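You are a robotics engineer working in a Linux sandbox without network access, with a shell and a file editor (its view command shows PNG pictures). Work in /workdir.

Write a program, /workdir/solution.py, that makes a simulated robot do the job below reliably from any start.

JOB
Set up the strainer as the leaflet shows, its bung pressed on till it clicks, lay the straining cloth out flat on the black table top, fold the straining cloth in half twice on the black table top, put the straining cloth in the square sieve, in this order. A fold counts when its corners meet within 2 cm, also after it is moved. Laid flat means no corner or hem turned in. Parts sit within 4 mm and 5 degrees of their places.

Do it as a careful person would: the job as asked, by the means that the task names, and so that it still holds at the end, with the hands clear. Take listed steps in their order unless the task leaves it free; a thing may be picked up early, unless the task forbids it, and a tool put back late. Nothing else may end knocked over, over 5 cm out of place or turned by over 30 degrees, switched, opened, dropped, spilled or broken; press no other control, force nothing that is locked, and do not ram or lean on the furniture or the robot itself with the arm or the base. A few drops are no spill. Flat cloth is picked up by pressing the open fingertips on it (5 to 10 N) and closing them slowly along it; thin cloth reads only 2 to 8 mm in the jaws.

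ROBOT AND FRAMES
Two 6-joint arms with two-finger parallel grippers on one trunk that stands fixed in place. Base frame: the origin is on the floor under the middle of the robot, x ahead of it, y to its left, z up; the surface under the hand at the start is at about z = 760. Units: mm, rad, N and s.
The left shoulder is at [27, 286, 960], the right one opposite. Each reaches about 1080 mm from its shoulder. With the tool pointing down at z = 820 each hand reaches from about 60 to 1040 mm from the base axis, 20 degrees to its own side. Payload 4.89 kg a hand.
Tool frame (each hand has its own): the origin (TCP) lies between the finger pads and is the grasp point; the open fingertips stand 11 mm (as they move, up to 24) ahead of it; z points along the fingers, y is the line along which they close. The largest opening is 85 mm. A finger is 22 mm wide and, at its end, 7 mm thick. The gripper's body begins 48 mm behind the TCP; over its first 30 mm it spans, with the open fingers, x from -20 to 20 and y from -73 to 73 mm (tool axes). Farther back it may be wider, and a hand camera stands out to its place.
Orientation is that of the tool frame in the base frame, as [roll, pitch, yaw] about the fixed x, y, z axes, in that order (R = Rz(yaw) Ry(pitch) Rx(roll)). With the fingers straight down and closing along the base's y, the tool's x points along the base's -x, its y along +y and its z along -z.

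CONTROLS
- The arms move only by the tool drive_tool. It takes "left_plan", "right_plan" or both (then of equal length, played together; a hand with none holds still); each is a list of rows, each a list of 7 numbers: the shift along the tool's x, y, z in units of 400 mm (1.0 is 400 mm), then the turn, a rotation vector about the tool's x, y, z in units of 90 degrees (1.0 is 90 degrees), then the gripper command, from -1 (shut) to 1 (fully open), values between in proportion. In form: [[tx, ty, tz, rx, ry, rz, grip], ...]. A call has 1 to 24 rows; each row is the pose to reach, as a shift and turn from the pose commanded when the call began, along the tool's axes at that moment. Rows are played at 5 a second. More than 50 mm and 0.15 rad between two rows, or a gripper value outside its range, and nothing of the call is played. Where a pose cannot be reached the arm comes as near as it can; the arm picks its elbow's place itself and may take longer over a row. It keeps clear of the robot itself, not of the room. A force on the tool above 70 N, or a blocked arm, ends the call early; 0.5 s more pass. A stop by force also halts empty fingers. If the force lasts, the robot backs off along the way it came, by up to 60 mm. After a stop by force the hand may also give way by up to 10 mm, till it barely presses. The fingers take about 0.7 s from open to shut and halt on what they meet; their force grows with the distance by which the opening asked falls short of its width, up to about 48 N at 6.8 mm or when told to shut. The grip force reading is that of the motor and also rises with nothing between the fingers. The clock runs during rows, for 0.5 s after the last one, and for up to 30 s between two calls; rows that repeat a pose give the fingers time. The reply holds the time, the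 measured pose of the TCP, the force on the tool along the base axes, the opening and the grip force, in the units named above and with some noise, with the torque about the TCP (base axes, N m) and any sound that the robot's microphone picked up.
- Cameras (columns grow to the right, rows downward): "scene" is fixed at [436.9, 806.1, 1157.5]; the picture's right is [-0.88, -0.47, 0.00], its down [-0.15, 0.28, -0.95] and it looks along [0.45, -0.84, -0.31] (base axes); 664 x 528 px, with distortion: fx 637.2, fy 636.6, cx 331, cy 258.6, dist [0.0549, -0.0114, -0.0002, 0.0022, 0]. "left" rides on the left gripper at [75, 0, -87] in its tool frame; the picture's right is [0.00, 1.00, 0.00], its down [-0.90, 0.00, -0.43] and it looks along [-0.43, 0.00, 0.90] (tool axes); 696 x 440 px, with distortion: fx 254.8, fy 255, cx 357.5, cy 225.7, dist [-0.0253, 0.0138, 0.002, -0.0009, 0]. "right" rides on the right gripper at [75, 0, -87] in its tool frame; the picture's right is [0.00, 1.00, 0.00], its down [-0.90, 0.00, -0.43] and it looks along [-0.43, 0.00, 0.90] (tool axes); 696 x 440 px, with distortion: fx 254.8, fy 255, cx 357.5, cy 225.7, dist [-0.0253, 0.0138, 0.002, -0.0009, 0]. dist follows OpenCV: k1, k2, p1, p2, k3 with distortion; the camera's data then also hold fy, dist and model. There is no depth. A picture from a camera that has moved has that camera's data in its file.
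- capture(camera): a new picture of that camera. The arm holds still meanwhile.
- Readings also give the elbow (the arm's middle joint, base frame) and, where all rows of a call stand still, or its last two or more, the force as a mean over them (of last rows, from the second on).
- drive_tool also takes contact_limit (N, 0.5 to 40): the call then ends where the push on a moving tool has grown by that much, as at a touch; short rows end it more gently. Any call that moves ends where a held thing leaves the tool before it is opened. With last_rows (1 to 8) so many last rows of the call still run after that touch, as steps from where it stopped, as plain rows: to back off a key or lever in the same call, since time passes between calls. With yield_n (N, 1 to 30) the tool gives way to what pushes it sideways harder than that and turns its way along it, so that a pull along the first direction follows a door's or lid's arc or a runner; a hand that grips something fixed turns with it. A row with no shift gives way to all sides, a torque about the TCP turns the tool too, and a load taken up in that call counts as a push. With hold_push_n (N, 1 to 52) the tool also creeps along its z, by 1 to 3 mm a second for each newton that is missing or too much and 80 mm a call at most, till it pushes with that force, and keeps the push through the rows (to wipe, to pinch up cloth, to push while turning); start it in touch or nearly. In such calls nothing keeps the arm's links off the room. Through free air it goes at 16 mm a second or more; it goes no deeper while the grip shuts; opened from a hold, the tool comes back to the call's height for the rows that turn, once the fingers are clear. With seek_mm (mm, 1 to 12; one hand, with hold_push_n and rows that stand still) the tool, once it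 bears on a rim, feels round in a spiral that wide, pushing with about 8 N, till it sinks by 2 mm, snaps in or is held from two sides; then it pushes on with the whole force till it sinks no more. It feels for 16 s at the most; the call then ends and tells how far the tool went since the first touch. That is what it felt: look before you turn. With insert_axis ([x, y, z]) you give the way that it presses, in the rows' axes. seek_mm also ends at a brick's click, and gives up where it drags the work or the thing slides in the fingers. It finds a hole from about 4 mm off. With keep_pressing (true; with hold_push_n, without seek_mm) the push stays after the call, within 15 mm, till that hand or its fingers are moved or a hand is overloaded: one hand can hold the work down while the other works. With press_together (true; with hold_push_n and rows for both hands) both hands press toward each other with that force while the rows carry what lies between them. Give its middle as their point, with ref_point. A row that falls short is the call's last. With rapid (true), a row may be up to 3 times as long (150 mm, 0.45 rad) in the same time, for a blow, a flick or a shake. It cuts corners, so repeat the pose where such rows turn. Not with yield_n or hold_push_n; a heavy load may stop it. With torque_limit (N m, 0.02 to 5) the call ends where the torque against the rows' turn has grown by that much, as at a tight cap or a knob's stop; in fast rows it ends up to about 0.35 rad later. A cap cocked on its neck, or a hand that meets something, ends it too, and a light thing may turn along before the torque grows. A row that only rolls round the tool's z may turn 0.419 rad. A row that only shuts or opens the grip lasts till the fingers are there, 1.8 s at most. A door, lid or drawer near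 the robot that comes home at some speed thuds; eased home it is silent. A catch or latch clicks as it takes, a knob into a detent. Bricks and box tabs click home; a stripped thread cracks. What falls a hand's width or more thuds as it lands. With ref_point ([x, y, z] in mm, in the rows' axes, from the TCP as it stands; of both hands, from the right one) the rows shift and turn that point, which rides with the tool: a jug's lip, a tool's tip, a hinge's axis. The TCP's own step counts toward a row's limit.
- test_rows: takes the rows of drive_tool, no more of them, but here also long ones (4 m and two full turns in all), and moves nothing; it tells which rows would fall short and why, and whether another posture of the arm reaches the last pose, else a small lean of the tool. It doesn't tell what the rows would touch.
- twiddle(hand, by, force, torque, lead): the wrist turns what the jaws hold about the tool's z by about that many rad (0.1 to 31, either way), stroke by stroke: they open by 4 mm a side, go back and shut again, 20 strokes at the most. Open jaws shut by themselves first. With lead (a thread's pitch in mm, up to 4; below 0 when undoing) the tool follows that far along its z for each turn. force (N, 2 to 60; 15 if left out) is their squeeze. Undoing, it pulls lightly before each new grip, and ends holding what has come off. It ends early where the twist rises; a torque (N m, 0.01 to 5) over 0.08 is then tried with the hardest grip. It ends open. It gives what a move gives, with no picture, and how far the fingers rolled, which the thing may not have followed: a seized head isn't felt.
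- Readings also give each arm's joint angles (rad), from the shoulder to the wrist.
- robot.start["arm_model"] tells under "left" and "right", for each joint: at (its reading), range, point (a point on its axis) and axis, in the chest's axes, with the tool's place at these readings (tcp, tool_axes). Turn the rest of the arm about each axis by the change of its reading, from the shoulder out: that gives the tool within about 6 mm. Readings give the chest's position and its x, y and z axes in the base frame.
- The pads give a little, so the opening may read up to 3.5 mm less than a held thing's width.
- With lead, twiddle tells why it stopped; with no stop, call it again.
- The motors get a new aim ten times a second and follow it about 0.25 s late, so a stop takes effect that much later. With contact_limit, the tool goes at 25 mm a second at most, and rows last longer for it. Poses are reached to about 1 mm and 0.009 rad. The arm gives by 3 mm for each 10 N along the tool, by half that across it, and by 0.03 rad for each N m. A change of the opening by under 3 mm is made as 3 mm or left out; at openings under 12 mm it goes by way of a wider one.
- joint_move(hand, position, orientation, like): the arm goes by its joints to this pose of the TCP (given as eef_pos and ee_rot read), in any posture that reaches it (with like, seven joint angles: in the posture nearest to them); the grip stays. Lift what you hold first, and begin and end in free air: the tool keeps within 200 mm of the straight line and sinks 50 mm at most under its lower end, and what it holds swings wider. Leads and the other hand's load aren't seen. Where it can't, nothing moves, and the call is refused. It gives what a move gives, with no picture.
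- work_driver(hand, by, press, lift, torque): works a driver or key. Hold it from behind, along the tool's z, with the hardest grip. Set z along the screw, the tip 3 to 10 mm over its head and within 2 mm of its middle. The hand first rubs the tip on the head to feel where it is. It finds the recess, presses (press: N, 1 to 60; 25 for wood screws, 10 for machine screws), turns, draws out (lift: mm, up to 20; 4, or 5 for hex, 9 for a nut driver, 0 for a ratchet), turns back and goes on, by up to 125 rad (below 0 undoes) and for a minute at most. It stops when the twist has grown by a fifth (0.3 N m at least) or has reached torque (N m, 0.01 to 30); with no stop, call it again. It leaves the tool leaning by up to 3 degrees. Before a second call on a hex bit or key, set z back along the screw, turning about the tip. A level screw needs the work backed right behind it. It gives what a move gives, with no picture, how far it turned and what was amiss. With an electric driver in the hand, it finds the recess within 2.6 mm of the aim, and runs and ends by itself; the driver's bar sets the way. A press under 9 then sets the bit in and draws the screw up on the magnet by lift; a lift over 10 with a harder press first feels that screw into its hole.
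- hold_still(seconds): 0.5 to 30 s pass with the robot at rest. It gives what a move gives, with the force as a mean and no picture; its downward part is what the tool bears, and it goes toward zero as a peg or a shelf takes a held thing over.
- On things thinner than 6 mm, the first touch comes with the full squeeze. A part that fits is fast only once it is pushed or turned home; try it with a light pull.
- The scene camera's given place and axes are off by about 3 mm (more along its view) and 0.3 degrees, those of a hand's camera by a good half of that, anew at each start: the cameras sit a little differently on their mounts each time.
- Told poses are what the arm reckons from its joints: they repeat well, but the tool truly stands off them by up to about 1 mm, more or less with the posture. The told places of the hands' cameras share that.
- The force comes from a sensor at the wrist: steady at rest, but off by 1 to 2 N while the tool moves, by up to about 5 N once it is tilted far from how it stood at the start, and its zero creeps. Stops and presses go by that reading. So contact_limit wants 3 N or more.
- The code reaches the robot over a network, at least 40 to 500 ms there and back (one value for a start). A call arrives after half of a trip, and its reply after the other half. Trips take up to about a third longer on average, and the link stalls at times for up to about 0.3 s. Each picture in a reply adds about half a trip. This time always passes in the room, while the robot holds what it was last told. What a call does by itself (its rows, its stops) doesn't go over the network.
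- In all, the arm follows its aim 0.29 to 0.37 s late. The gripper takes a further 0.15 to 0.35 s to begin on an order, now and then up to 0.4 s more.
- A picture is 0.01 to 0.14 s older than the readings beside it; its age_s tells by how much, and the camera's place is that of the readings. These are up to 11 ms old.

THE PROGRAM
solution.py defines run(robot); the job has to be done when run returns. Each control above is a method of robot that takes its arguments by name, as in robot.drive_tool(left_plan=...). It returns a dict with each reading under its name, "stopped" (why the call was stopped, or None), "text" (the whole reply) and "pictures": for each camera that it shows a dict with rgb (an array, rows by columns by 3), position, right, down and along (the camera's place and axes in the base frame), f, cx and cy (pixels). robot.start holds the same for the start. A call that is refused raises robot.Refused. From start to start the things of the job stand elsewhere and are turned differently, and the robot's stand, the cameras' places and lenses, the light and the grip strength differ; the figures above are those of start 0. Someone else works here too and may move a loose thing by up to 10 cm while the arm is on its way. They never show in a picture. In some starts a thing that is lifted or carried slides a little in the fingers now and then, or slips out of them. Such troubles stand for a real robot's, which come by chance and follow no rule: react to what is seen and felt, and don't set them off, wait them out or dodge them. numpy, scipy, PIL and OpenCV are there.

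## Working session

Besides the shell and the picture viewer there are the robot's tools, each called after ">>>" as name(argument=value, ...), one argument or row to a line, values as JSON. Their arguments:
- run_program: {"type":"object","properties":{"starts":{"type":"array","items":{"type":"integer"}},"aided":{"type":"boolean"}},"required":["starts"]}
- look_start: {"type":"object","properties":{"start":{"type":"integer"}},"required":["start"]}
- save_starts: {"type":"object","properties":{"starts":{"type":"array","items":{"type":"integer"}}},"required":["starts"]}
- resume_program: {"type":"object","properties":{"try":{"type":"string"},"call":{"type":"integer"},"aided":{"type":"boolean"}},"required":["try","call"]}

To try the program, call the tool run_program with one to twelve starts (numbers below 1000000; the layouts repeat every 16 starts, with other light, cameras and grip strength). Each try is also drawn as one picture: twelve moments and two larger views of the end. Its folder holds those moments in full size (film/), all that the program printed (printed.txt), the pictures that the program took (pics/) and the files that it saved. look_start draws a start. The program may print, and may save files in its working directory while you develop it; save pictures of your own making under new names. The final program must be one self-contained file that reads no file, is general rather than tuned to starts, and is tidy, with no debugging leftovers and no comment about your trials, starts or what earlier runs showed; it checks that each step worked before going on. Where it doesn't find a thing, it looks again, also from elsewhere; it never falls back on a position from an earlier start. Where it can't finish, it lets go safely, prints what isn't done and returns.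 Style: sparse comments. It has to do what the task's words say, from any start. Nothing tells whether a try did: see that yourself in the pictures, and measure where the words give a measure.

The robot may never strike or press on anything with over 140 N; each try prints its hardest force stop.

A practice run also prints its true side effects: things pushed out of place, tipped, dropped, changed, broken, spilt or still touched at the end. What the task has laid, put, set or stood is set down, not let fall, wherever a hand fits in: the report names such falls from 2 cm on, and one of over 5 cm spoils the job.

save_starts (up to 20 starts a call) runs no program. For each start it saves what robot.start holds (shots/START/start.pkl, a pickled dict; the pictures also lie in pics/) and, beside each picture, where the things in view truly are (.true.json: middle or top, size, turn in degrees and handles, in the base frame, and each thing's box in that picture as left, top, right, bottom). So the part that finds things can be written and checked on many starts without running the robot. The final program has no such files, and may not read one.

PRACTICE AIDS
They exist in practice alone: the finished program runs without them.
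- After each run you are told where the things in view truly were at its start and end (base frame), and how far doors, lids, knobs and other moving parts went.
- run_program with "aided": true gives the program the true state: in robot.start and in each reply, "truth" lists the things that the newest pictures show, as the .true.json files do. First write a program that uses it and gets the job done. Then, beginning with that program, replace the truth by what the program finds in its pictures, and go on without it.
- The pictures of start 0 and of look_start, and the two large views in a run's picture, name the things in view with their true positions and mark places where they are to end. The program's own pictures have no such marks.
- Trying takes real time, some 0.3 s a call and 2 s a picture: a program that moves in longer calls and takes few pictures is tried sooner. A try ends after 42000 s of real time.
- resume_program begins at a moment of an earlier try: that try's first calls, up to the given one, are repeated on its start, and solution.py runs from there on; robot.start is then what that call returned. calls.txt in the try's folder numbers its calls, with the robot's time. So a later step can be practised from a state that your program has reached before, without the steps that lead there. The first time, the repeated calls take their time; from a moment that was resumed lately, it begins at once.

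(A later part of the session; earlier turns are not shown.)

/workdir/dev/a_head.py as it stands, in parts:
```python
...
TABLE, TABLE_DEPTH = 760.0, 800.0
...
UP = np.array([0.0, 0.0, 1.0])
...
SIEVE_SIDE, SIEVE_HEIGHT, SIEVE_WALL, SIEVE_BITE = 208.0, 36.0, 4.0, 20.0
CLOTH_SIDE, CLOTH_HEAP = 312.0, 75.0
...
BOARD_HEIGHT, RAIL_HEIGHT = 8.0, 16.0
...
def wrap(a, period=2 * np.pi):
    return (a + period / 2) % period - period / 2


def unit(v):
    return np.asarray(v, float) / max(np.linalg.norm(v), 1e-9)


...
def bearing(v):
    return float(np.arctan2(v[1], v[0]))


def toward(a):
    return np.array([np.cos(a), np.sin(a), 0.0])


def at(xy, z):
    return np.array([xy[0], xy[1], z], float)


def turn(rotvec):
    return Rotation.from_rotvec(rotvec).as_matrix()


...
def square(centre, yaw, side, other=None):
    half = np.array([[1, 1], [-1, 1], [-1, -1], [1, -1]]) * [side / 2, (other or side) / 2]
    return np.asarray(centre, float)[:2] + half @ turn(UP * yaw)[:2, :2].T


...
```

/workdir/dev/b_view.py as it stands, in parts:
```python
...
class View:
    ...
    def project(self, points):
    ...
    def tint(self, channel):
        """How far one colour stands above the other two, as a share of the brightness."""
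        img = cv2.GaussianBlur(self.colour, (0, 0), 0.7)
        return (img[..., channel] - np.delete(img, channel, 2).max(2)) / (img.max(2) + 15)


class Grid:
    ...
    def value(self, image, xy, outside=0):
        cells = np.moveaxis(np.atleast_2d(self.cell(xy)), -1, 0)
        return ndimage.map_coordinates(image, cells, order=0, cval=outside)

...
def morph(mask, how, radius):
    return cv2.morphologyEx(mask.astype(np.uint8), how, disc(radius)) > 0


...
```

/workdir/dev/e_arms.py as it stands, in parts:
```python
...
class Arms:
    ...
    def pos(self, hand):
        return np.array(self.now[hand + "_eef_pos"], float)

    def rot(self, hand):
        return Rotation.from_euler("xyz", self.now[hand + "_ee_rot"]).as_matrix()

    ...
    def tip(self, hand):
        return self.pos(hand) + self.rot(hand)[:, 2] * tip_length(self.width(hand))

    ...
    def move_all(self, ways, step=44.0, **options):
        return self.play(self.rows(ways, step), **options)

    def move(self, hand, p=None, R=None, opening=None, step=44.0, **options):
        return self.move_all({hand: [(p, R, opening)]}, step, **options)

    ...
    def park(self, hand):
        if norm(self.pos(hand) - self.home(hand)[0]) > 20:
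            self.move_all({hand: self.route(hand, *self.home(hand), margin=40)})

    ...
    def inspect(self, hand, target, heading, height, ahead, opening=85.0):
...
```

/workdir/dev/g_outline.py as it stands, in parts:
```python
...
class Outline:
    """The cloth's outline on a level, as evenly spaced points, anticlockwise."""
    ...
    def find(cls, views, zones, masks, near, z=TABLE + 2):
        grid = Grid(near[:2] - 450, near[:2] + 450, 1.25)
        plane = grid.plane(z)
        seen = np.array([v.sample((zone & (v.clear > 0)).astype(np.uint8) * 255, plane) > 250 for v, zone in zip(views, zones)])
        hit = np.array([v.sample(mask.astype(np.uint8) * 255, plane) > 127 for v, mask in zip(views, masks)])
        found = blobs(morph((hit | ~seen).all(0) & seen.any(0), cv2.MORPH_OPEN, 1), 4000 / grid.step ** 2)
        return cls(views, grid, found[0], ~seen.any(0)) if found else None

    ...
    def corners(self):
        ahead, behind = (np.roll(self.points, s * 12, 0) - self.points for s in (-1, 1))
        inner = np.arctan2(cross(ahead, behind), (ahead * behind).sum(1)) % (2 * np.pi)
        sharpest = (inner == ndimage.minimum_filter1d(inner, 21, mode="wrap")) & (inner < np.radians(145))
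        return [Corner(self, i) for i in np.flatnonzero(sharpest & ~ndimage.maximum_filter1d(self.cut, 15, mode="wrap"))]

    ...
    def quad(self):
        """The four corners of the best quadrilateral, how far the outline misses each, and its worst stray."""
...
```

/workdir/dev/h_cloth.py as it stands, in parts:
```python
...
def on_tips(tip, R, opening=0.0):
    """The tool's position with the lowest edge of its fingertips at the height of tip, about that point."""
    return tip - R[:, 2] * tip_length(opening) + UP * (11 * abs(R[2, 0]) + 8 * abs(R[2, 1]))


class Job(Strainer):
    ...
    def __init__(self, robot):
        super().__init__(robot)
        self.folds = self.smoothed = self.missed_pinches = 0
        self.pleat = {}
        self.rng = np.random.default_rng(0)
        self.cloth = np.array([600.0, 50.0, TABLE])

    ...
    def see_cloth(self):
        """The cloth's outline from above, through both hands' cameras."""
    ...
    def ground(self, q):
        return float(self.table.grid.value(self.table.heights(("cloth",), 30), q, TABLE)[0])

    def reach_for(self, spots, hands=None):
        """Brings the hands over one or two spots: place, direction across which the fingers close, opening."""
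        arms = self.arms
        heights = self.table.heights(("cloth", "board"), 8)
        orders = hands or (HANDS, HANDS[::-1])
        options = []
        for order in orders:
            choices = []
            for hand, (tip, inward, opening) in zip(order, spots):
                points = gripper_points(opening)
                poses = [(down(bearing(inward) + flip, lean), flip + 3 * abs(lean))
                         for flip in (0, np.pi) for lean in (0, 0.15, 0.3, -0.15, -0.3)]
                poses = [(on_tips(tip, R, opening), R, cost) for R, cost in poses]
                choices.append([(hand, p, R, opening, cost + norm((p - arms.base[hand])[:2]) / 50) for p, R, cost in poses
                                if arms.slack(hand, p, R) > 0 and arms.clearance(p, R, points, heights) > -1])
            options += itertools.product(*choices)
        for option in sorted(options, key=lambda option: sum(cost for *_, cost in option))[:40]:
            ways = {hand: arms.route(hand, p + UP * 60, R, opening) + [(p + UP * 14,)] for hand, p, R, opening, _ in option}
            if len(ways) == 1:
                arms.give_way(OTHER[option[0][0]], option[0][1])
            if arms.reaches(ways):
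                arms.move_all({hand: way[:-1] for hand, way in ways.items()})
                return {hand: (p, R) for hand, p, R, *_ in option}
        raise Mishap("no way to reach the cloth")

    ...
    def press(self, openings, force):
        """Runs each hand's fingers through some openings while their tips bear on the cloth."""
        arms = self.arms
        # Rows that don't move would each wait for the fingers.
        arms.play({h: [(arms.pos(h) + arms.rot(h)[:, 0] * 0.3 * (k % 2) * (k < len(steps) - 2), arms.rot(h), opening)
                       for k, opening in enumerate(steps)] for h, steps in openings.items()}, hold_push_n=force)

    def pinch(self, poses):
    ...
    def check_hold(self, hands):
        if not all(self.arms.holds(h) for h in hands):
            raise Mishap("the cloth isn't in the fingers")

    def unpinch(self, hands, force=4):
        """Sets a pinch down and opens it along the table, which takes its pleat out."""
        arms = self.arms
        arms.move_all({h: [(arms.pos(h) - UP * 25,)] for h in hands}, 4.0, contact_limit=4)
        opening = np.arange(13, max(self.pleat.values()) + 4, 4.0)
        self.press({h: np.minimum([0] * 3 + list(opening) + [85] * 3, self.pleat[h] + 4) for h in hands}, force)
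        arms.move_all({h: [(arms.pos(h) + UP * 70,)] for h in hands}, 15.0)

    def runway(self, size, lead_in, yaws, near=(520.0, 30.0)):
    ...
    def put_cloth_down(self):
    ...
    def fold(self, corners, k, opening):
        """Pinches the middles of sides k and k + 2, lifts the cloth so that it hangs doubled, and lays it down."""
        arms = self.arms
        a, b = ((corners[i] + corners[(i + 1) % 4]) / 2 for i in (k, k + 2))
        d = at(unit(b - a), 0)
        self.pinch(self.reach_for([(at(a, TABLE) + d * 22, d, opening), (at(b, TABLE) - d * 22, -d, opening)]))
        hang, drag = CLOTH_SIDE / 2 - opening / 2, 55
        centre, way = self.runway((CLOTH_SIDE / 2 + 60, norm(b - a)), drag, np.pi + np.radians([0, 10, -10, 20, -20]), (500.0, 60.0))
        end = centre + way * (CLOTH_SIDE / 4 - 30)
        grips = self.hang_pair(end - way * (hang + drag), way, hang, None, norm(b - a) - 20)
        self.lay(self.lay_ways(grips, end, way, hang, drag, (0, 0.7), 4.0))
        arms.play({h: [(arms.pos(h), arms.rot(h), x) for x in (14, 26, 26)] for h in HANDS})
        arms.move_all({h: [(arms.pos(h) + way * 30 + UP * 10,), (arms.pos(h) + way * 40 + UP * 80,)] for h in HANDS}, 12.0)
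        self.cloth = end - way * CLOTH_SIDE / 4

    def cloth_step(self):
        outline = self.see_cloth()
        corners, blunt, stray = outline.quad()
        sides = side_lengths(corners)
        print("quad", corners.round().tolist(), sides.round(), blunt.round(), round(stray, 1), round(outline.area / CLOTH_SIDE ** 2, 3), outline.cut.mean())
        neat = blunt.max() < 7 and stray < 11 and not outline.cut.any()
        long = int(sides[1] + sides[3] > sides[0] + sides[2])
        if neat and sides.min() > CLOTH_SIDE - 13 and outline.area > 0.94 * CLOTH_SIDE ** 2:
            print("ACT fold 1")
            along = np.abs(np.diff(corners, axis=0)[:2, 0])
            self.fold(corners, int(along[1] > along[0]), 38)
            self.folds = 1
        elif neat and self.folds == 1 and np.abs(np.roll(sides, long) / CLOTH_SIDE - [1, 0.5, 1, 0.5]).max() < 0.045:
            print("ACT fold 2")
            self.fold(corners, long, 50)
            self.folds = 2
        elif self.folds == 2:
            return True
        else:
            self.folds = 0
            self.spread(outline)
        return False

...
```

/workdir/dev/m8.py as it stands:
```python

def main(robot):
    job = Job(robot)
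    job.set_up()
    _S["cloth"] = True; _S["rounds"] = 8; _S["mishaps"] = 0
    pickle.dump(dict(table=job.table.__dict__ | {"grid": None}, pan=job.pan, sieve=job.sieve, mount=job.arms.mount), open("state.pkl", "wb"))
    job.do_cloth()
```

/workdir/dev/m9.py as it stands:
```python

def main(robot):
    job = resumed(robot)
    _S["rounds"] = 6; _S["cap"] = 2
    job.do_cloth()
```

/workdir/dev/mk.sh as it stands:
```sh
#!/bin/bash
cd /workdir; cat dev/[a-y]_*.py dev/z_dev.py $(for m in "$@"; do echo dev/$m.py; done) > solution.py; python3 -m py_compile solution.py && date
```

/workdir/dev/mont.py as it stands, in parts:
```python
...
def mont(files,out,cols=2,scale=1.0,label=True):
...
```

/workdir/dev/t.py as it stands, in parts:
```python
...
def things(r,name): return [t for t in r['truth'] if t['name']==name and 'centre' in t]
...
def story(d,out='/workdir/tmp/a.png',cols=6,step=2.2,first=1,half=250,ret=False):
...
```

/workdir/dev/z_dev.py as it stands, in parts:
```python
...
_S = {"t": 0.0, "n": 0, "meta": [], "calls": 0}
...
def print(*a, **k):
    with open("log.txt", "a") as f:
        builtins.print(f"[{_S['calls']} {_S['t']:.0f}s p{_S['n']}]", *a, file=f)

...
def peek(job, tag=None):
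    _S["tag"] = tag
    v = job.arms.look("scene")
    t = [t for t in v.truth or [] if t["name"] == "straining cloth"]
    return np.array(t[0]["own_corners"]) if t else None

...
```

```bash
cd /workdir; dev/py <<'E'
ims=[]
for s in (4,6,7,9):
    r=Run(f'033_start{s}')
    ims.append(bgr(r[-1]))
mont(ims,'/workdir/tmp/a.png',2,1)
E
sed -n '/def greenness/,/^def cloth_mask/p' dev/c_parts.py | head -80
```

```text
def greenness(view):
    return view.colour @ np.float32([-0.5, 1, -0.5])


def bar_clarity(view, pose):
    """How white a streak is, and how far it stands out from what lies beside it and beyond its ends."""
    level, frame = np.log(whiteness(view) + 20), bar_frame(pose)

    def lightest(xs, ys):
        points = pose[:3] + box_corners(xs, ys, (0,)) @ frame.T
        return np.where(view.sees(points), view.sample(level, points), 0).reshape(len(xs), -1).max(1)

    xs = np.arange(-110, 111, 10.0)
    shaft, beside = lightest(xs, (-3, 0, 3)), lightest(xs, (-17, 17))
    if (shaft > 0).sum() < 10:
        return 0.0
    own = np.median(shaft[shaft > 0])
    stands_out = min(np.percentile((shaft - beside)[shaft > 0], 25), own - lightest((-142, 142), (-3, 0, 3)).max())
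    return stands_out + min(own - np.percentile(level[view.clear > 0], 99), 0)


def search_bars(view, z, low=(200, -750), high=(1150, 750)):
    """Places and yaws of bar-sized white streaks."""
    grid = Grid(low, high, 2.0)
    plane = grid.plane(z)
    seen = view.sees(plane)
    level = cv2.GaussianBlur(np.log(view.sample(whiteness(view), plane) + 20), (0, 0), 1.0)

    def shifted(image, d):
        M = np.float32([[1, 0, -d[1] / grid.step], [0, 1, -d[0] / grid.step]])
        return cv2.warpAffine(image, M, image.shape[::-1], borderMode=cv2.BORDER_REPLICATE)

    seen = seen & (view.sample(np.maximum(view.tint(1), view.tint(2)), plane) < 0.07)
    best, yaws = np.zeros(grid.shape, np.float32), np.zeros(grid.shape)
    for yaw in np.radians(np.arange(0, 180, 2.0)):
        d, n = toward(yaw)[:2], toward(yaw + np.pi / 2)[:2]
        ridge = np.clip(level - np.maximum(shifted(level, n * 15), shifted(level, -n * 15)), 0, 0.4) * seen
        kernel = np.zeros((121, 121), np.float32)
        ends = 60 + np.outer([-1, 1], d) * (BAR_LENGTH / 2 - 2) / grid.step
        cv2.line(kernel, *(tuple(int(round(16 * c)) for c in e[::-1]) for e in ends), 1.0, 1, shift=4)
        score = cv2.filter2D(ridge.astype(np.float32), -1, kernel / kernel.sum())
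        beyond = np.maximum(*(shifted(ridge.astype(np.float32), s * d * (BAR_LENGTH / 2 + 22)) for s in (-1, 1)))
        score -= 0.8 * beyond
        yaws[score > best] = yaw
        best = np.maximum(best, score)
    found = []
    while best.max() > 0.2 and len(found) < 8:
        cell = np.unravel_index(np.argmax(best), grid.shape)
        found.append(np.r_[grid.place(cell), z, yaws[cell], 0.0])
        best[grid.polygon(square(found[-1], yaws[cell], 2 * BAR_LENGTH, 36))] = 0
    return [bar for bar in found if bar_clarity(view, bar) > -0.05]


def streak_ends(view, pose):
    """The rays to the two ends of the white streak through pose."""
    level, frame, xs = np.log(whiteness(view) + 20), bar_frame(pose), np.arange(0, 230, 1.5)
    lines = [pose[:3] + box_corners(s * xs, (-4, 0, 4), (0,)) @ frame.T for s in (-1, 1)]
    levels = [view.sample(level, line).reshape(-1, 3).max(1) for line in lines]
    own = np.median([along[xs < 70] for along in levels])
    ends = [line[1 + 3 * np.argmax(np.cumsum(np.clip(along - own + 0.17, -0.17, 0.1)))] for line, along in zip(lines, levels)]
    return view.rays(view.project(ends))


def bar_from_ends(views, poses):
    """Where a bar is, at whatever height and slope, from its streaks in several pictures."""
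    rays = [streak_ends(v, np.r_[p[:3], poses[0][3] + wrap(p[3] - poses[0][3], np.pi), 0]) for v, p in zip(views, poses)]
    ends = []
    for k in range(2):
        across = [np.eye(3) - np.outer(r[k], r[k]) for r in rays]
        ends.append(np.linalg.lstsq(sum(across), sum(A @ v.pos for A, v in zip(across, views)), rcond=None)[0])
    axis = unit(ends[1] - ends[0])
    return np.r_[np.mean(ends, 0) - UP * BAR_HEIGHT / 2, bearing(axis), -np.arcsin(axis[2])]


def common_mask(views, masks, grid, z, least=2):
    """Where on the plane z every picture that sees the place shows the mask."""
    plane = grid.plane(z)
    seen = np.array([v.sees(plane) for v in views])
    hit = np.array([v.sample(m.astype(np.uint8) * 255, plane) > 127 for v, m in zip(views, masks)])
    return (hit | ~seen).all(0) & (seen.sum(0) >= min(least, len(views)))
```

View /workdir/tmp/a.png

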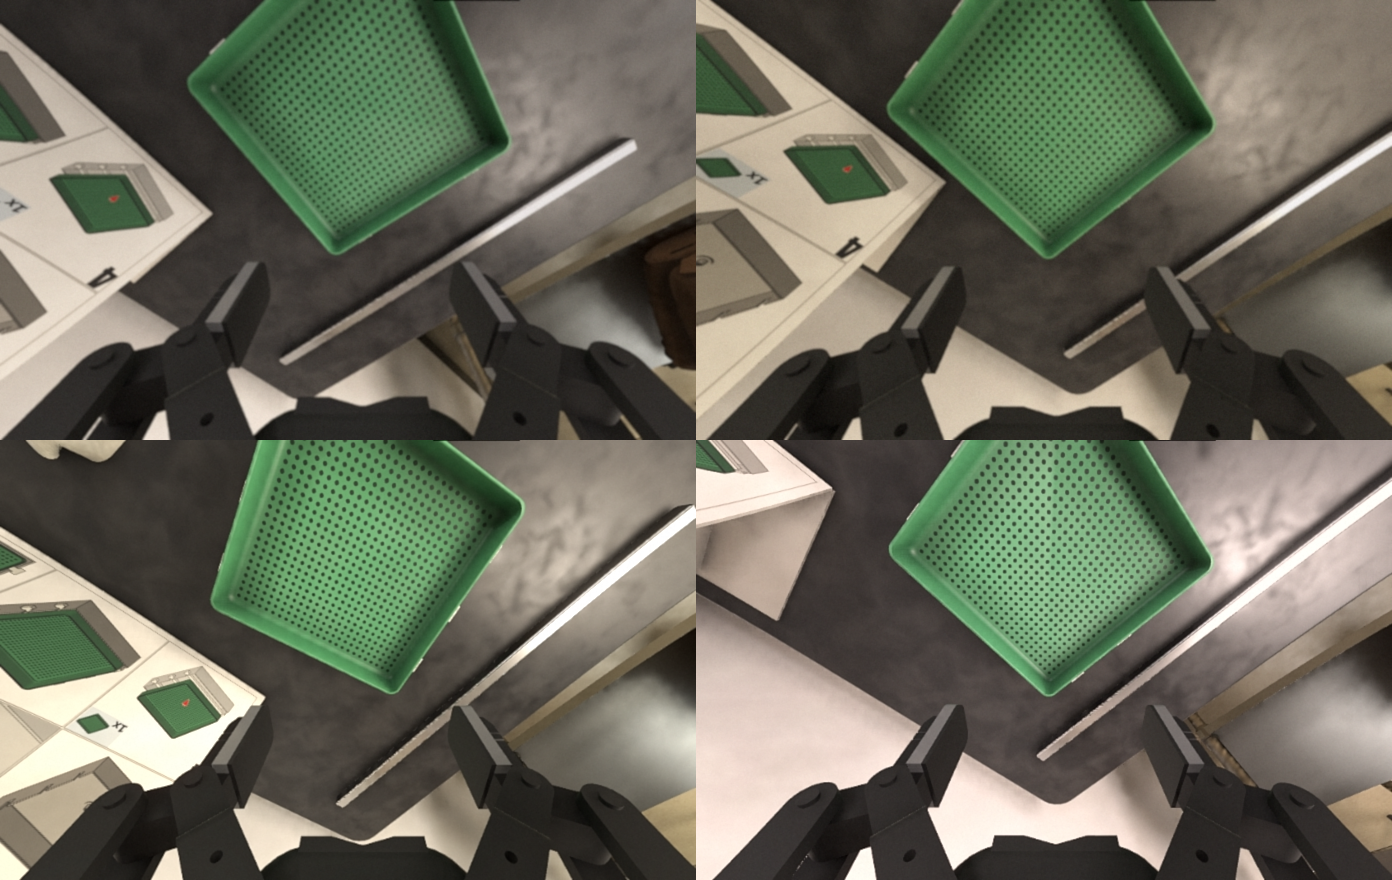

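```bash
cd /workdir; python3 - <<'E'
s=open('dev/h_cloth.py').read()
s=s.replace('''        return float(self.table.grid.value(self.table.heights(("cloth",), 30), q, TABLE)[0])
''','''        board = morph(self.table.things["board"][0], cv2.MORPH_DILATE, 8)
        return TABLE + RAIL_HEIGHT * float(self.table.grid.value(board, q)[0])
''')
s=s.replace('''    def reach_for(self, spots, hands=None):
        """Brings the hands over one or two spots: place, direction across which the fingers close, opening."""
        arms = self.arms
        heights = self.table.heights(("cloth", "board"), 8)
''','''    def reach_for(self, spots, hands=None, within=()):
        """Brings the hands over one or two spots: place, direction across which the fingers close, opening."""
        arms = self.arms
        heights = self.table.heights(("cloth", "board", *within), 8)
''')
s=s.replace('''        self.pleat = {}
''','''        self.pleat, self.crease = {}, np.zeros(3)
''')
s=s.replace('''        hang, drag = CLOTH_SIDE / 2 - opening / 2, 55
''','''        closed_side = np.sign((arms.tip("left") - arms.tip("right")) @ self.crease) if self.folds else 0
        hang, drag = CLOTH_SIDE / 2 - opening / 2, 55
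''')
s=s.replace('''        self.cloth = end - way * CLOTH_SIDE / 4
''','''        self.cloth, self.crease = end - way * CLOTH_SIDE / 4, way + closed_side * unit(grips["left"][0])

    # ------------------------------------------------------------ into the sieve

    def sieve_floor(self):
        return self.sieve[:3] - UP * (SIEVE_HEIGHT - SIEVE_WALL)

    def put_in_sieve(self, corners):
        """Hangs the folded cloth from its closed corner and lays it along a diagonal of the sieve."""
        arms = self.arms
        corner = max(corners, key=lambda c: c @ self.crease[:2])
        out = at(unit(corner - corners.mean(0)), 0)
        arms.park("right")
        self.pinch(self.reach_for([(at(corner, TABLE) - out * 16, -out, 68)], (("left",),)))
        hang, options = 215, []
        for way in (toward(self.sieve[3] + (k + 0.5) * np.pi / 2) for k in range(4)):
            R = turn(UP * (bearing(way) - bearing(out))) @ arms.rot("left")
            stages = [(-105, hang + 60), (-105, hang + 12), (-60, hang - 30), (62, 28), (84, 10)]
            path = [(on_tips(self.sieve_floor() + way * along + UP * height, R), R) for along, height in stages]
            slack = min(arms.slack("left", *pose) for pose in path)
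            options.append((min(slack, 50) - 15 * abs(wrap(bearing(way) - bearing(out))), path))
        path = max(options, key=lambda option: option[0])[1]
        arms.move("left", at(arms.pos("left") - out * 150, TABLE + hang + 50), step=15.0)
        peek(self, "lifted")
        arms.move_all({"left": [(at(arms.pos("left"), path[0][0][2]),), path[0]]}, 22.0)
        self.check_hold(["left"])
        peek(self, "over")
        arms.move_all({"left": path[1:]}, 10.0)
        self.check_hold(["left"])
        self.pleat = {"left": 42}
        self.unpinch(["left"], 3)

    def outline_in_sieve(self):
        """The outline of whatever cloth shows within the sieve's rim, or None."""
        _S["tag"] = "sieve"
        view = self.arms.inspect("left", self.sieve[:3], bearing(self.sieve[:3] - self.arms.base["left"]), 290, 75)
        rim = np.c_[square(self.sieve, self.sieve[3], SIEVE_SIDE - 4), np.full(4, self.sieve[2])]
        zone = cv2.fillConvexPoly(np.zeros_like(view.clear), view.project(rim).astype(np.int32), 1) > 0
        pale = morph((view.tint(1) < 0.1) & (view.grey > 0.4 * np.percentile(view.grey[zone], 95)), cv2.MORPH_OPEN, 2)
        return Outline.find([view], [zone], [pale], self.sieve, self.sieve_floor()[2] + 6)

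    def take_from_sieve(self, outline):
        offset = (outline.points.mean(0) - self.sieve[:2]) @ turn(UP * self.sieve[3])[:2, :2]
        spot = self.sieve_floor() + turn(UP * self.sieve[3]) @ at(np.clip(offset, -50, 50), 0)
        self.pinch(self.reach_for([(spot, toward(self.sieve[3]), 56)], (("left",),), ("sieve", "pan", "walls")))
        self.arms.move("left", self.arms.pos("left") + UP * 330, step=20.0)
        self.put_cloth_down()
''')
s=s.replace('''    def cloth_step(self):
        outline = self.see_cloth()
''','''    def cloth_step(self):
        if self.near_sieve:
            outline = self.outline_in_sieve()
            if outline is not None:
                size = np.array(cv2.minAreaRect(outline.points.astype(np.float32))[1])
                print("in sieve", size, outline.area / (CLOTH_SIDE / 2) ** 2, outline.cut.mean(), outline.quad()[1:])
                if self.folds == 2 and not outline.cut.any():
                    return True
                self.folds = 0
                self.take_from_sieve(outline)
            self.near_sieve = False
        outline = self.see_cloth()
''')
s=s.replace('''        elif self.folds == 2:
            return True
''','''        elif self.folds == 2 and np.abs(sides / CLOTH_SIDE - 0.5).max() < 0.07:
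            print("ACT transfer")
            self.near_sieve = True
            self.put_in_sieve(corners)
''')
s=s.replace('''        self.pleat, self.crease = {}, np.zeros(3)
''','''        self.pleat, self.crease, self.near_sieve = {}, np.zeros(3), False
''')
open('dev/h_cloth.py','w').write(s)
E
sed -i 's/_S\["rounds"\] = 6; _S\["cap"\] = 2/_S["rounds"] = 2; _S["cap"] = 1/' dev/m9.py
python3 dev/st.py 033_start9; dev/mk.sh stdata m9
```

```text
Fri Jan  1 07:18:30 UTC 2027
```

>>> resume_program(
  try="033_start9",
  call=178,
  aided=true,
)

```text
start 9: the program ran to its end; ended at 429 s after 43 calls; force stops 0; side effects: st cloth is still touched; picture: runs/040_start9/film.png
truly, at the start (base frame, mm): straining pan middle [709.0, 381.0, 790.0], turned 85.0 degrees; support bar middle [436.0, -344.0, 781.0], turned -92.0 degrees; support bar middle [481.0, -345.0, 781.0], turned -92.0 degrees; support bar middle [527.0, -347.0, 781.0], turned -92.0 degrees; square sieve middle [721.0, -437.0, 786.0], turned -57.0 degrees; drain bung middle [530.0, 333.0, 772.0], turned -34.0 degrees; straining cloth middle [670.0, -17.0, 781.0], its own corners [[660.0, -47.0, 767.0], [764.0, -8.0, 774.0], [735.0, 29.0, 761.0], [525.0, -21.0, 761.0]], 28% lying open; black table top top [625.0, 50.0, 760.0], turned 0.0 degrees; square sieve top [721.0, -437.0, 772.0], turned -57.0 degrees; sieve board middle [603.0, -349.0, 768.0], turned -92.0 degrees; aluminium guide bar middle [650.0, 580.0, 769.0], turned -2.0 degrees; strainer leaflet middle [916.0, -45.0, 893.0], turned -89.0 degrees
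truly, at the end (base frame, mm): straining pan middle [709.0, 381.0, 790.0], turned 85.0 degrees; support bar middle [779.0, 376.0, 803.0], turned -95.0 degrees; support bar middle [709.0, 381.0, 803.0], turned -95.0 degrees; support bar middle [640.0, 385.0, 803.0], turned -95.0 degrees; square sieve middle [709.0, 380.0, 827.0], turned -95.0 degrees; straining cloth middle [503.0, 32.0, 771.0], its own corners [[651.0, -128.0, 761.0], [648.0, 184.0, 761.0], [362.0, 173.0, 825.0], [343.0, -106.0, 761.0]], 90% lying open; black table top top [625.0, 50.0, 760.0], turned 0.0 degrees; square sieve top [709.0, 380.0, 813.0], turned 85.0 degrees; sieve board middle [603.0, -349.0, 768.0], turned -92.0 degrees
<run_path>.GiveUp: no success with the cloth
```

```bash
cd /workdir; cat runs/040_start9/log.txt | cut -c1-260; dev/py <<'E'
story('040_start9',cols=4,step=1.6)
E
```

```text
[2 334s p1]    truth [[660, -47, 767], [764, -8, 774], [735, 29, 761], [525, -21, 761]] 830.0 0.28 [111  48 215 137]
[3 334s p2]    truth [[660, -47, 767], [764, -8, 774], [735, 29, 761], [525, -21, 761]] 830.0 0.28 [111  48 215 137]
[3 334s p2] quad [[522.0, -23.0], [678.0, -103.0], [765.0, -9.0], [625.0, 81.0]] [175. 128. 166. 146.] [3. 7. 1. 4.] 39.9 0.284 0.0
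[3 334s p2] corners [([523, -21], 0.88), ([654, -89], 0.07), ([694, -99], 0.01), ([737, -73], 0.02), ([767, -13], 0.03), ([749, 9], 0.0), ([730, 31], 0.0), ([710, 75], 0.03), ([549, 45], 0.01)] 0.01596171255190982 121.38331426066622
[3 334s p2] ACT hem [523.06 -21.32] [640.59 -51.67]
[4 334s p2]    >> left hand would fall short: row 5 (row 5: the arm would meet the other arm; short by 57.0 mm and 0.052 rad; another posture of the
[5 334s p2]    >> left hand would fall short: row 5, 6 (row 5: the arm would meet the other arm; short by 8.0 mm and 0.017 rad; another posture of t
[6 334s p2]    >> left hand would fall short: row 4 (row 4: the arm would meet the other arm; short by 34.0 mm and 0.035 rad; another posture of the
[7 334s p2]    >> left hand would fall short: row 5, 6 (row 5: the arm would meet the other arm; short by 8.0 mm and 0.0 rad; another posture of the
[8 334s p2]    >> left hand would fall short: row 4 (row 4: the arm would meet the other arm; short by 8.0 mm and 0.017 rad; another posture of the 
[14 357s p2] pinched [('left', 1.6), ('right', 0.0)]
[14 357s p2] the cloth: the cloth isn't in the fingers
[27 383s p3]    truth [[652, -68, 761], [771, -5, 785], [719, 114, 762], [519, 1, 763]] 823.0 0.34 [136 131 229 149]
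[28 383s p4]    truth [[652, -68, 761], [771, -5, 785], [719, 114, 762], [519, 1, 763]] 823.0 0.34 [136 131 229 149]
[28 383s p4] quad [[659.0, -113.0], [742.0, -75.0], [715.0, 115.0], [515.0, 9.0]] [ 92. 192. 226. 188.] [4. 1. 1. 6.] 30.9 0.356 0.0
[28 383s p4] corners [([519, 0], 0.56), ([703, -108], 0.01), ([744, -73], 0.03), ([761, -4], 0.0), ([718, 113], 0.8), ([549, 46], 0.0)] 0.21303488872436896 159.96631281909822
[28 383s p4] ACT pair [519.12   0.96] [718.34 113.53]
[34 399s p4] pinched [('right', 1.2), ('left', 1.6)]
[36 409s p4] span 263.60034891774706 hang 300.0
[37 409s p5]    truth [[498, -93, 789], [555, 195, 808], [503, 180, 1084], [503, -119, 1084]] 1086.0 0.11 [294 281 299 296]
[43 429s p5] Traceback (most recent call last):
  File "solution.py", line 2200, in run
    main(Spy(robot))
    ~~~~^^^^^^^^^^^^
  File "solution.py", line 2220, in main
    job.do_cloth()
    ~~~~~~~~~~~~^^
  File "solution.py", line 2136, in do_cloth
    self.persist("the cloth", self.cloth_step, _S.get("rounds", 30))
    ~~~~~~~~~~~~^^^^^^^^^^^^^^^^^^^^^^^^^^^^^^^^^^^^^^^^^^^^^^^^^^^^
  File "solution.py", line 1096, in persist
    raise GiveUp(f"no success with {what}")
<run_path>.GiveUp: no success with the cloth
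```

View /workdir/tmp/a.png

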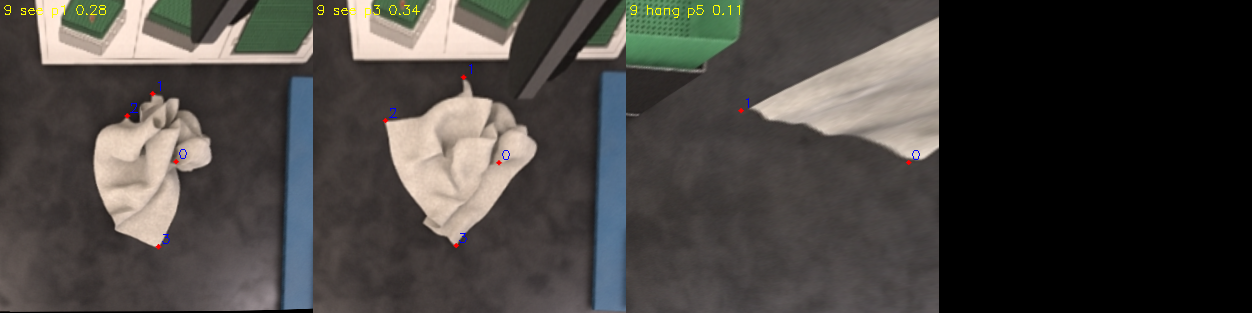

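View /workdir/runs/040_start9/film.png

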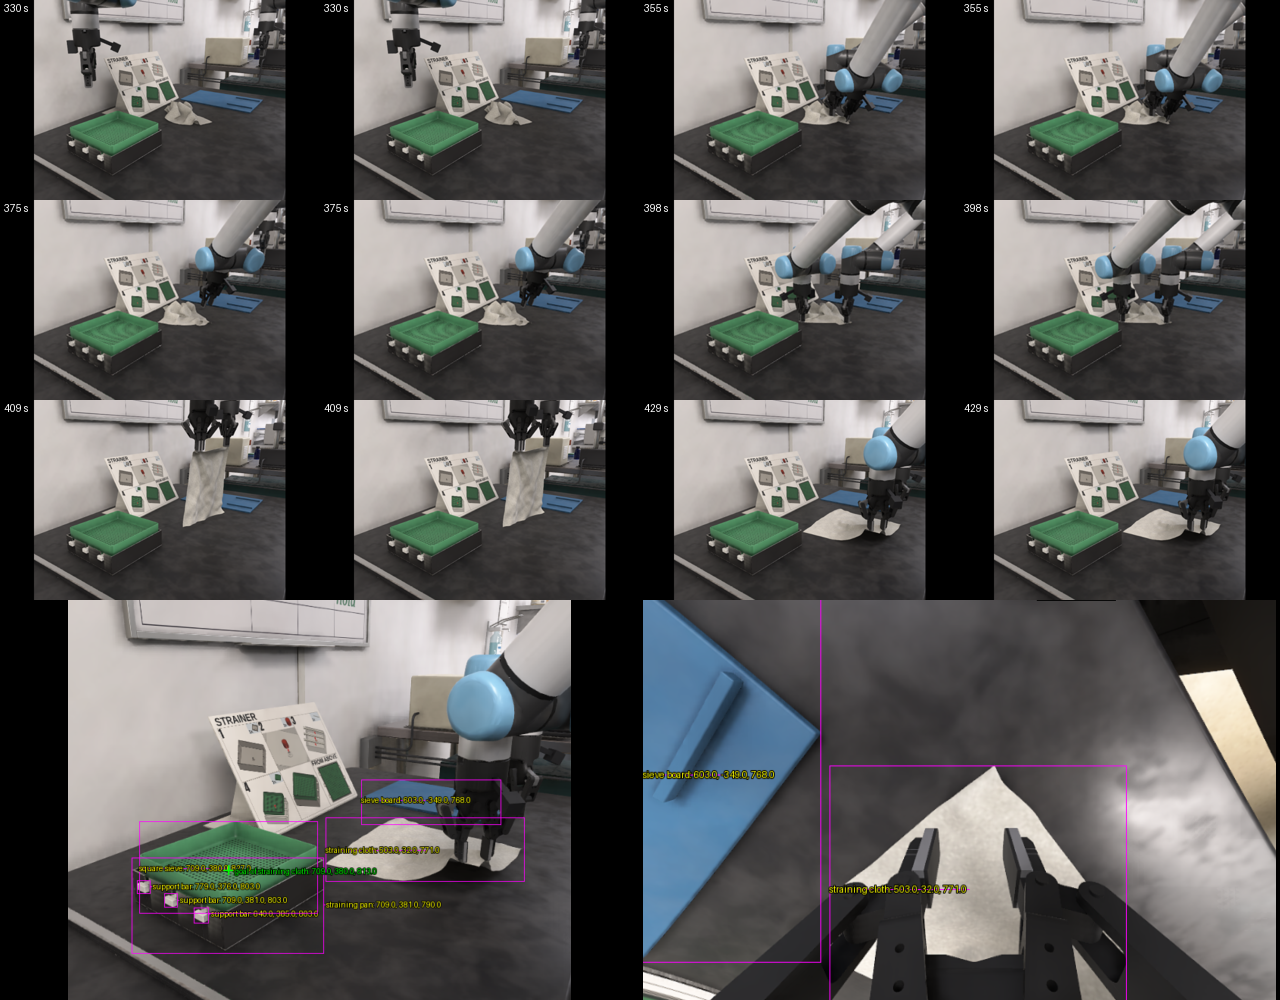

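```bash
cd /workdir; python3 - <<'E'
s=open('dev/h_cloth.py').read()
s=s.replace('''        opening = np.arange(13, max(self.pleat.values()) + 4, 4.0)
        self.press({h: np.minimum([0] * 3 + list(opening) + [85] * 3, self.pleat[h] + 4) for h in hands}, force)
        arms.move_all({h: [(arms.pos(h) + UP * 70,)] for h in hands}, 15.0)
''','''        widest = {h: max(self.pleat[h] + 4, 44) for h in hands}
        opening = np.arange(13, max(widest.values()), 4.0)
        self.press({h: np.minimum([0] * 3 + list(opening) + [85] * 3, widest[h]) for h in hands}, force)
        arms.move_all({h: [(arms.pos(h) + UP * 70,)] for h in hands}, 15.0)
''')
s=s.replace('''self.pleat = {"left": 42}''','''self.pleat = {"left": 40}''')
open('dev/h_cloth.py','w').write(s)
E
sed -i 's/_S\["rounds"\] = 8/_S["rounds"] = 9/' dev/m8.py; dev/mk.sh m8
```

```text
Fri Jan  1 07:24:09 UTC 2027
```

>>> run_program(
  starts=[1,3,5,11,12,13],
  aided=true,
)

```text
start 1: the program ran to its end; ended at 687 s after 315 calls; force stops 0; side effects: none; picture: runs/041_start1/film.png
truly, at the start (base frame, mm): straining pan middle [667.0, 469.0, 790.0], turned -141.0 degrees; support bar middle [472.0, -221.0, 781.0], turned -104.0 degrees; support bar middle [516.0, -232.0, 781.0], turned -104.0 degrees; support bar middle [561.0, -243.0, 781.0], turned -104.0 degrees; square sieve middle [766.0, -334.0, 786.0], turned -81.0 degrees; drain bung middle [481.0, 263.0, 772.0], turned 53.0 degrees; straining cloth middle [673.0, 99.0, 778.0], its own corners [[666.0, 79.0, 761.0], [748.0, 36.0, 774.0], [768.0, 136.0, 761.0], [573.0, 140.0, 761.0]], 28% lying open; black table top top [675.0, 150.0, 760.0], turned 0.0 degrees; square sieve top [766.0, -334.0, 772.0],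 turned -81.0 degrees; sieve board middle [635.0, -261.0, 768.0], turned -104.0 degrees
truly, at the end (base frame, mm): straining pan middle [667.0, 469.0, 790.0], turned -141.0 degrees; support bar middle [712.0, 414.0, 803.0], turned -140.0 degrees; support bar middle [668.0, 468.0, 803.0], turned -141.0 degrees; support bar middle [623.0, 522.0, 803.0], turned -141.0 degrees; square sieve middle [667.0, 468.0, 827.0], turned -50.0 degrees; straining cloth middle [528.0, 118.0, 761.0], its own corners [[618.0, 271.0, 764.0], [373.0, 276.0, 761.0], [379.0, -36.0, 766.0], [629.0, -37.0, 761.0]], 88% lying open; black table top top [675.0, 150.0, 760.0], turned 0.0 degrees; square sieve top [667.0, 468.0, 813.0], turned -140.0 degrees; sieve board middle [635.0, -261.0, 768.0], turned -104.0 degrees; strainer leaflet middle [974.0, 144.0, 893.0], turned -88.0 degrees
<run_path>.GiveUp: no success with the cloth

start 3: the program ran to its end; ended at 750 s after 359 calls; force stops 0; side effects: none; picture: runs/041_start3/film.png
truly, at the start (base frame, mm): straining pan middle [806.0, 313.0, 790.0], turned 170.0 degrees; support bar middle [518.0, -417.0, 781.0], turned -77.0 degrees; support bar middle [563.0, -406.0, 781.0], turned -77.0 degrees; support bar middle [608.0, -396.0, 781.0], turned -77.0 degrees; square sieve middle [835.0, -387.0, 786.0], turned -166.0 degrees; drain bung middle [940.0, 148.0, 772.0], turned 103.0 degrees; straining cloth middle [765.0, -6.0, 777.0], its own corners [[744.0, -32.0, 761.0], [857.0, -81.0, 776.0], [890.0, 14.0, 762.0], [640.0, 73.0, 761.0]], 33% lying open; black table top top [775.0, 50.0, 760.0], turned 0.0 degrees; square sieve top [835.0, -387.0, 772.0], turned -166.0 degrees; sieve board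 middle [682.0, -378.0, 768.0], turned -77.0 degrees
truly, at the end (base frame, mm): straining pan middle [806.0, 313.0, 790.0], turned 170.0 degrees; support bar middle [795.0, 244.0, 803.0], turned 171.0 degrees; support bar middle [806.0, 314.0, 803.0], turned 170.0 degrees; support bar middle [818.0, 382.0, 803.0], turned 170.0 degrees; square sieve middle [807.0, 311.0, 827.0], turned 170.0 degrees; straining cloth middle [601.0, 4.0, 764.0], its own corners [[443.0, 79.0, 762.0], [469.0, -133.0, 761.0], [744.0, -152.0, 762.0], [733.0, 153.0, 761.0]], 75% lying open; black table top top [775.0, 50.0, 760.0], turned 0.0 degrees; square sieve top [807.0, 311.0, 813.0], turned 170.0 degrees
<run_path>.GiveUp: no success with the cloth

start 5: the program ran to its end; ended at 710 s after 357 calls; force stops 0; side effects: none; picture: runs/041_start5/film.png
truly, at the start (base frame, mm): straining pan middle [739.0, 355.0, 790.0], turned -43.0 degrees; support bar middle [519.0, -435.0, 781.0], turned -74.0 degrees; support bar middle [563.0, -423.0, 781.0], turned -74.0 degrees; support bar middle [608.0, -410.0, 781.0], turned -74.0 degrees; square sieve middle [842.0, -354.0, 786.0], turned -122.0 degrees; drain bung middle [936.0, 157.0, 772.0], turned -37.0 degrees; straining cloth middle [765.0, -47.0, 778.0], its own corners [[754.0, -77.0, 761.0], [856.0, -104.0, 765.0], [773.0, 38.0, 761.0], [611.0, -46.0, 761.0]], 34% lying open; black table top top [775.0, 50.0, 760.0], turned 0.0 degrees; square sieve top [842.0, -354.0, 772.0], turned -122.0 degrees; sieve board middle [681.0, -390.0, 768.0], turned -74.0 degrees; aluminium guide bar middle [800.0, 580.0, 769.0], turned -2.0 degrees
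truly, at the end (base frame, mm): straining pan middle [739.0, 355.0, 790.0], turned -43.0 degrees; support bar middle [692.0, 304.0, 803.0], turned -43.0 degrees; support bar middle [740.0, 355.0, 803.0], turned -43.0 degrees; support bar middle [787.0, 406.0, 803.0], turned -43.0 degrees; square sieve middle [737.0, 354.0, 827.0], turned -43.0 degrees; straining cloth middle [526.0, -26.0, 764.0], its own corners [[637.0, -202.0, 761.0], [687.0, 104.0, 761.0], [381.0, 122.0, 761.0], [450.0, -96.0, 775.0]], 79% lying open; black table top top [775.0, 50.0, 760.0], turned 0.0 degrees; square sieve top [737.0, 354.0, 813.0], turned -43.0 degrees; sieve board middle [681.0, -390.0, 768.0], turned -74.0 degrees
<run_path>.GiveUp: no success with the cloth

start 11: the program ran to its end; ended at 762 s after 344 calls; force stops 0; side effects: none; picture: runs/041_start11/film.png
truly, at the start (base frame, mm): straining pan middle [615.0, 437.0, 790.0], turned -71.0 degrees; support bar middle [498.0, -294.0, 781.0], turned -80.0 degrees; support bar middle [544.0, -286.0, 781.0], turned -80.0 degrees; support bar middle [589.0, -279.0, 781.0], turned -80.0 degrees; square sieve middle [813.0, -315.0, 786.0], turned -119.0 degrees; drain bung middle [418.0, 229.0, 772.0], turned -152.0 degrees; straining cloth middle [683.0, 138.0, 777.0], its own corners [[667.0, 110.0, 761.0], [775.0, 92.0, 787.0], [819.0, 157.0, 761.0], [609.0, 251.0, 761.0]], 36% lying open; black table top top [625.0, 150.0, 760.0], turned 0.0 degrees; square sieve top [813.0, -315.0, 772.0], turned -119.0 degrees; sieve board middle [664.0, -266.0, 768.0], turned -80.0 degrees; aluminium guide bar middle [650.0, 680.0, 769.0], turned -2.0 degrees
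truly, at the end (base frame, mm): straining pan middle [615.0, 437.0, 790.0], turned -71.0 degrees; support bar middle [549.0, 414.0, 803.0], turned -71.0 degrees; support bar middle [615.0, 437.0, 803.0], turned -71.0 degrees; support bar middle [682.0, 461.0, 803.0], turned -71.0 degrees; square sieve middle [617.0, 438.0, 827.0], turned -71.0 degrees; straining cloth middle [588.0, 83.0, 766.0], its own corners [[684.0, 230.0, 761.0], [411.0, 131.0, 761.0], [569.0, -24.0, 788.0], [576.0, 35.0, 762.0]], 51% lying open; black table top top [625.0, 150.0, 760.0], turned 0.0 degrees; square sieve top [617.0, 438.0, 813.0], turned -71.0 degrees; strainer leaflet middle [913.0, 155.0, 893.0], turned -94.0 degrees; sieve board middle [662.0, -275.0, 768.0], turned -80.0 degrees
<run_path>.GiveUp: no success with the cloth

start 12: the program ran to its end; ended at 448 s after 266 calls; force stops 0; side effects: none; picture: runs/041_start12/film.png
truly, at the start (base frame, mm): straining pan middle [727.0, 451.0, 790.0], turned 103.0 degrees; support bar middle [528.0, -228.0, 781.0], turned -103.0 degrees; support bar middle [572.0, -239.0, 781.0], turned -103.0 degrees; support bar middle [617.0, -250.0, 781.0], turned -103.0 degrees; square sieve middle [807.0, -313.0, 786.0], turned 33.0 degrees; drain bung middle [527.0, 192.0, 772.0], turned -175.0 degrees; straining cloth middle [718.0, 46.0, 780.0], its own corners [[692.0, 30.0, 761.0], [756.0, -39.0, 761.0], [773.0, 38.0, 816.0], [611.0, 144.0, 761.0]], 23% lying open; black table top top [725.0, 100.0, 760.0], turned 0.0 degrees; square sieve top [807.0, -313.0, 772.0], turned 33.0 degrees; sieve board middle [691.0, -268.0, 768.0], turned -103.0 degrees; aluminium guide bar middle [750.0, 630.0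, 769.0], turned -2.0 degrees
truly, at the end (base frame, mm): straining pan middle [727.0, 451.0, 790.0], turned 103.0 degrees; support bar middle [659.0, 435.0, 803.0], turned -78.0 degrees; support bar middle [727.0, 451.0, 803.0], turned -78.0 degrees; support bar middle [795.0, 467.0, 803.0], turned -77.0 degrees; square sieve middle [726.0, 451.0, 827.0], turned 13.0 degrees; straining cloth middle [718.0, 46.0, 780.0], its own corners [[692.0, 30.0, 761.0], [756.0, -39.0, 761.0], [773.0, 38.0, 816.0], [611.0, 144.0, 761.0]], 23% lying open; black table top top [725.0, 100.0, 760.0], turned 0.0 degrees; square sieve top [726.0, 451.0, 813.0], turned 103.0 degrees; sieve board middle [691.0, -268.0, 768.0], turned -103.0 degrees; strainer leaflet middle [1027.0, 112.0, 893.0], turned -89.0 degrees
<run_path>.GiveUp: dev cap

start 13: the program ran to its end; ended at 646 s after 312 calls; force stops 0; side effects: none; picture: runs/041_start13/film.png
truly, at the start (base frame, mm): straining pan middle [719.0, 371.0, 790.0], turned -17.0 degrees; support bar middle [494.0, -309.0, 781.0], turned -85.0 degrees; support bar middle [540.0, -305.0, 781.0], turned -85.0 degrees; support bar middle [585.0, -301.0, 781.0], turned -85.0 degrees; square sieve middle [774.0, -347.0, 786.0], turned -131.0 degrees; drain bung middle [423.0, 261.0, 772.0], turned -119.0 degrees; straining cloth middle [659.0, 8.0, 782.0], its own corners [[626.0, -18.0, 761.0], [708.0, -55.0, 761.0], [724.0, 2.0, 818.0], [543.0, 118.0, 761.0]], 26% lying open; black table top top [675.0, 100.0, 760.0], turned 0.0 degrees; square sieve top [774.0, -347.0, 772.0], turned -131.0 degrees; sieve board middle [661.0, -294.0, 768.0], turned -85.0 degrees; aluminium guide bar middle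 [700.0, 630.0, 769.0], turned -2.0 degrees
truly, at the end (base frame, mm): straining pan middle [719.0, 371.0, 790.0], turned -17.0 degrees; support bar middle [699.0, 305.0, 803.0], turned 163.0 degrees; support bar middle [719.0, 371.0, 803.0], turned -17.0 degrees; support bar middle [484.0, -2.0, 770.0], turned -90.0 degrees; square sieve middle [774.0, -347.0, 786.0], turned -131.0 degrees; drain bung middle [719.0, 371.0, 778.0], turned -164.0 degrees; straining cloth middle [659.0, 8.0, 782.0], its own corners [[626.0, -18.0, 761.0], [708.0, -55.0, 761.0], [724.0, 2.0, 818.0], [543.0, 118.0, 761.0]], 26% lying open; black table top top [675.0, 100.0, 760.0], turned 0.0 degrees; square sieve top [774.0, -347.0, 772.0], turned -131.0 degrees; sieve board middle [661.0, -294.0, 768.0], turned -85.0 degrees
<run_path>.GiveUp: no success with the bars
```

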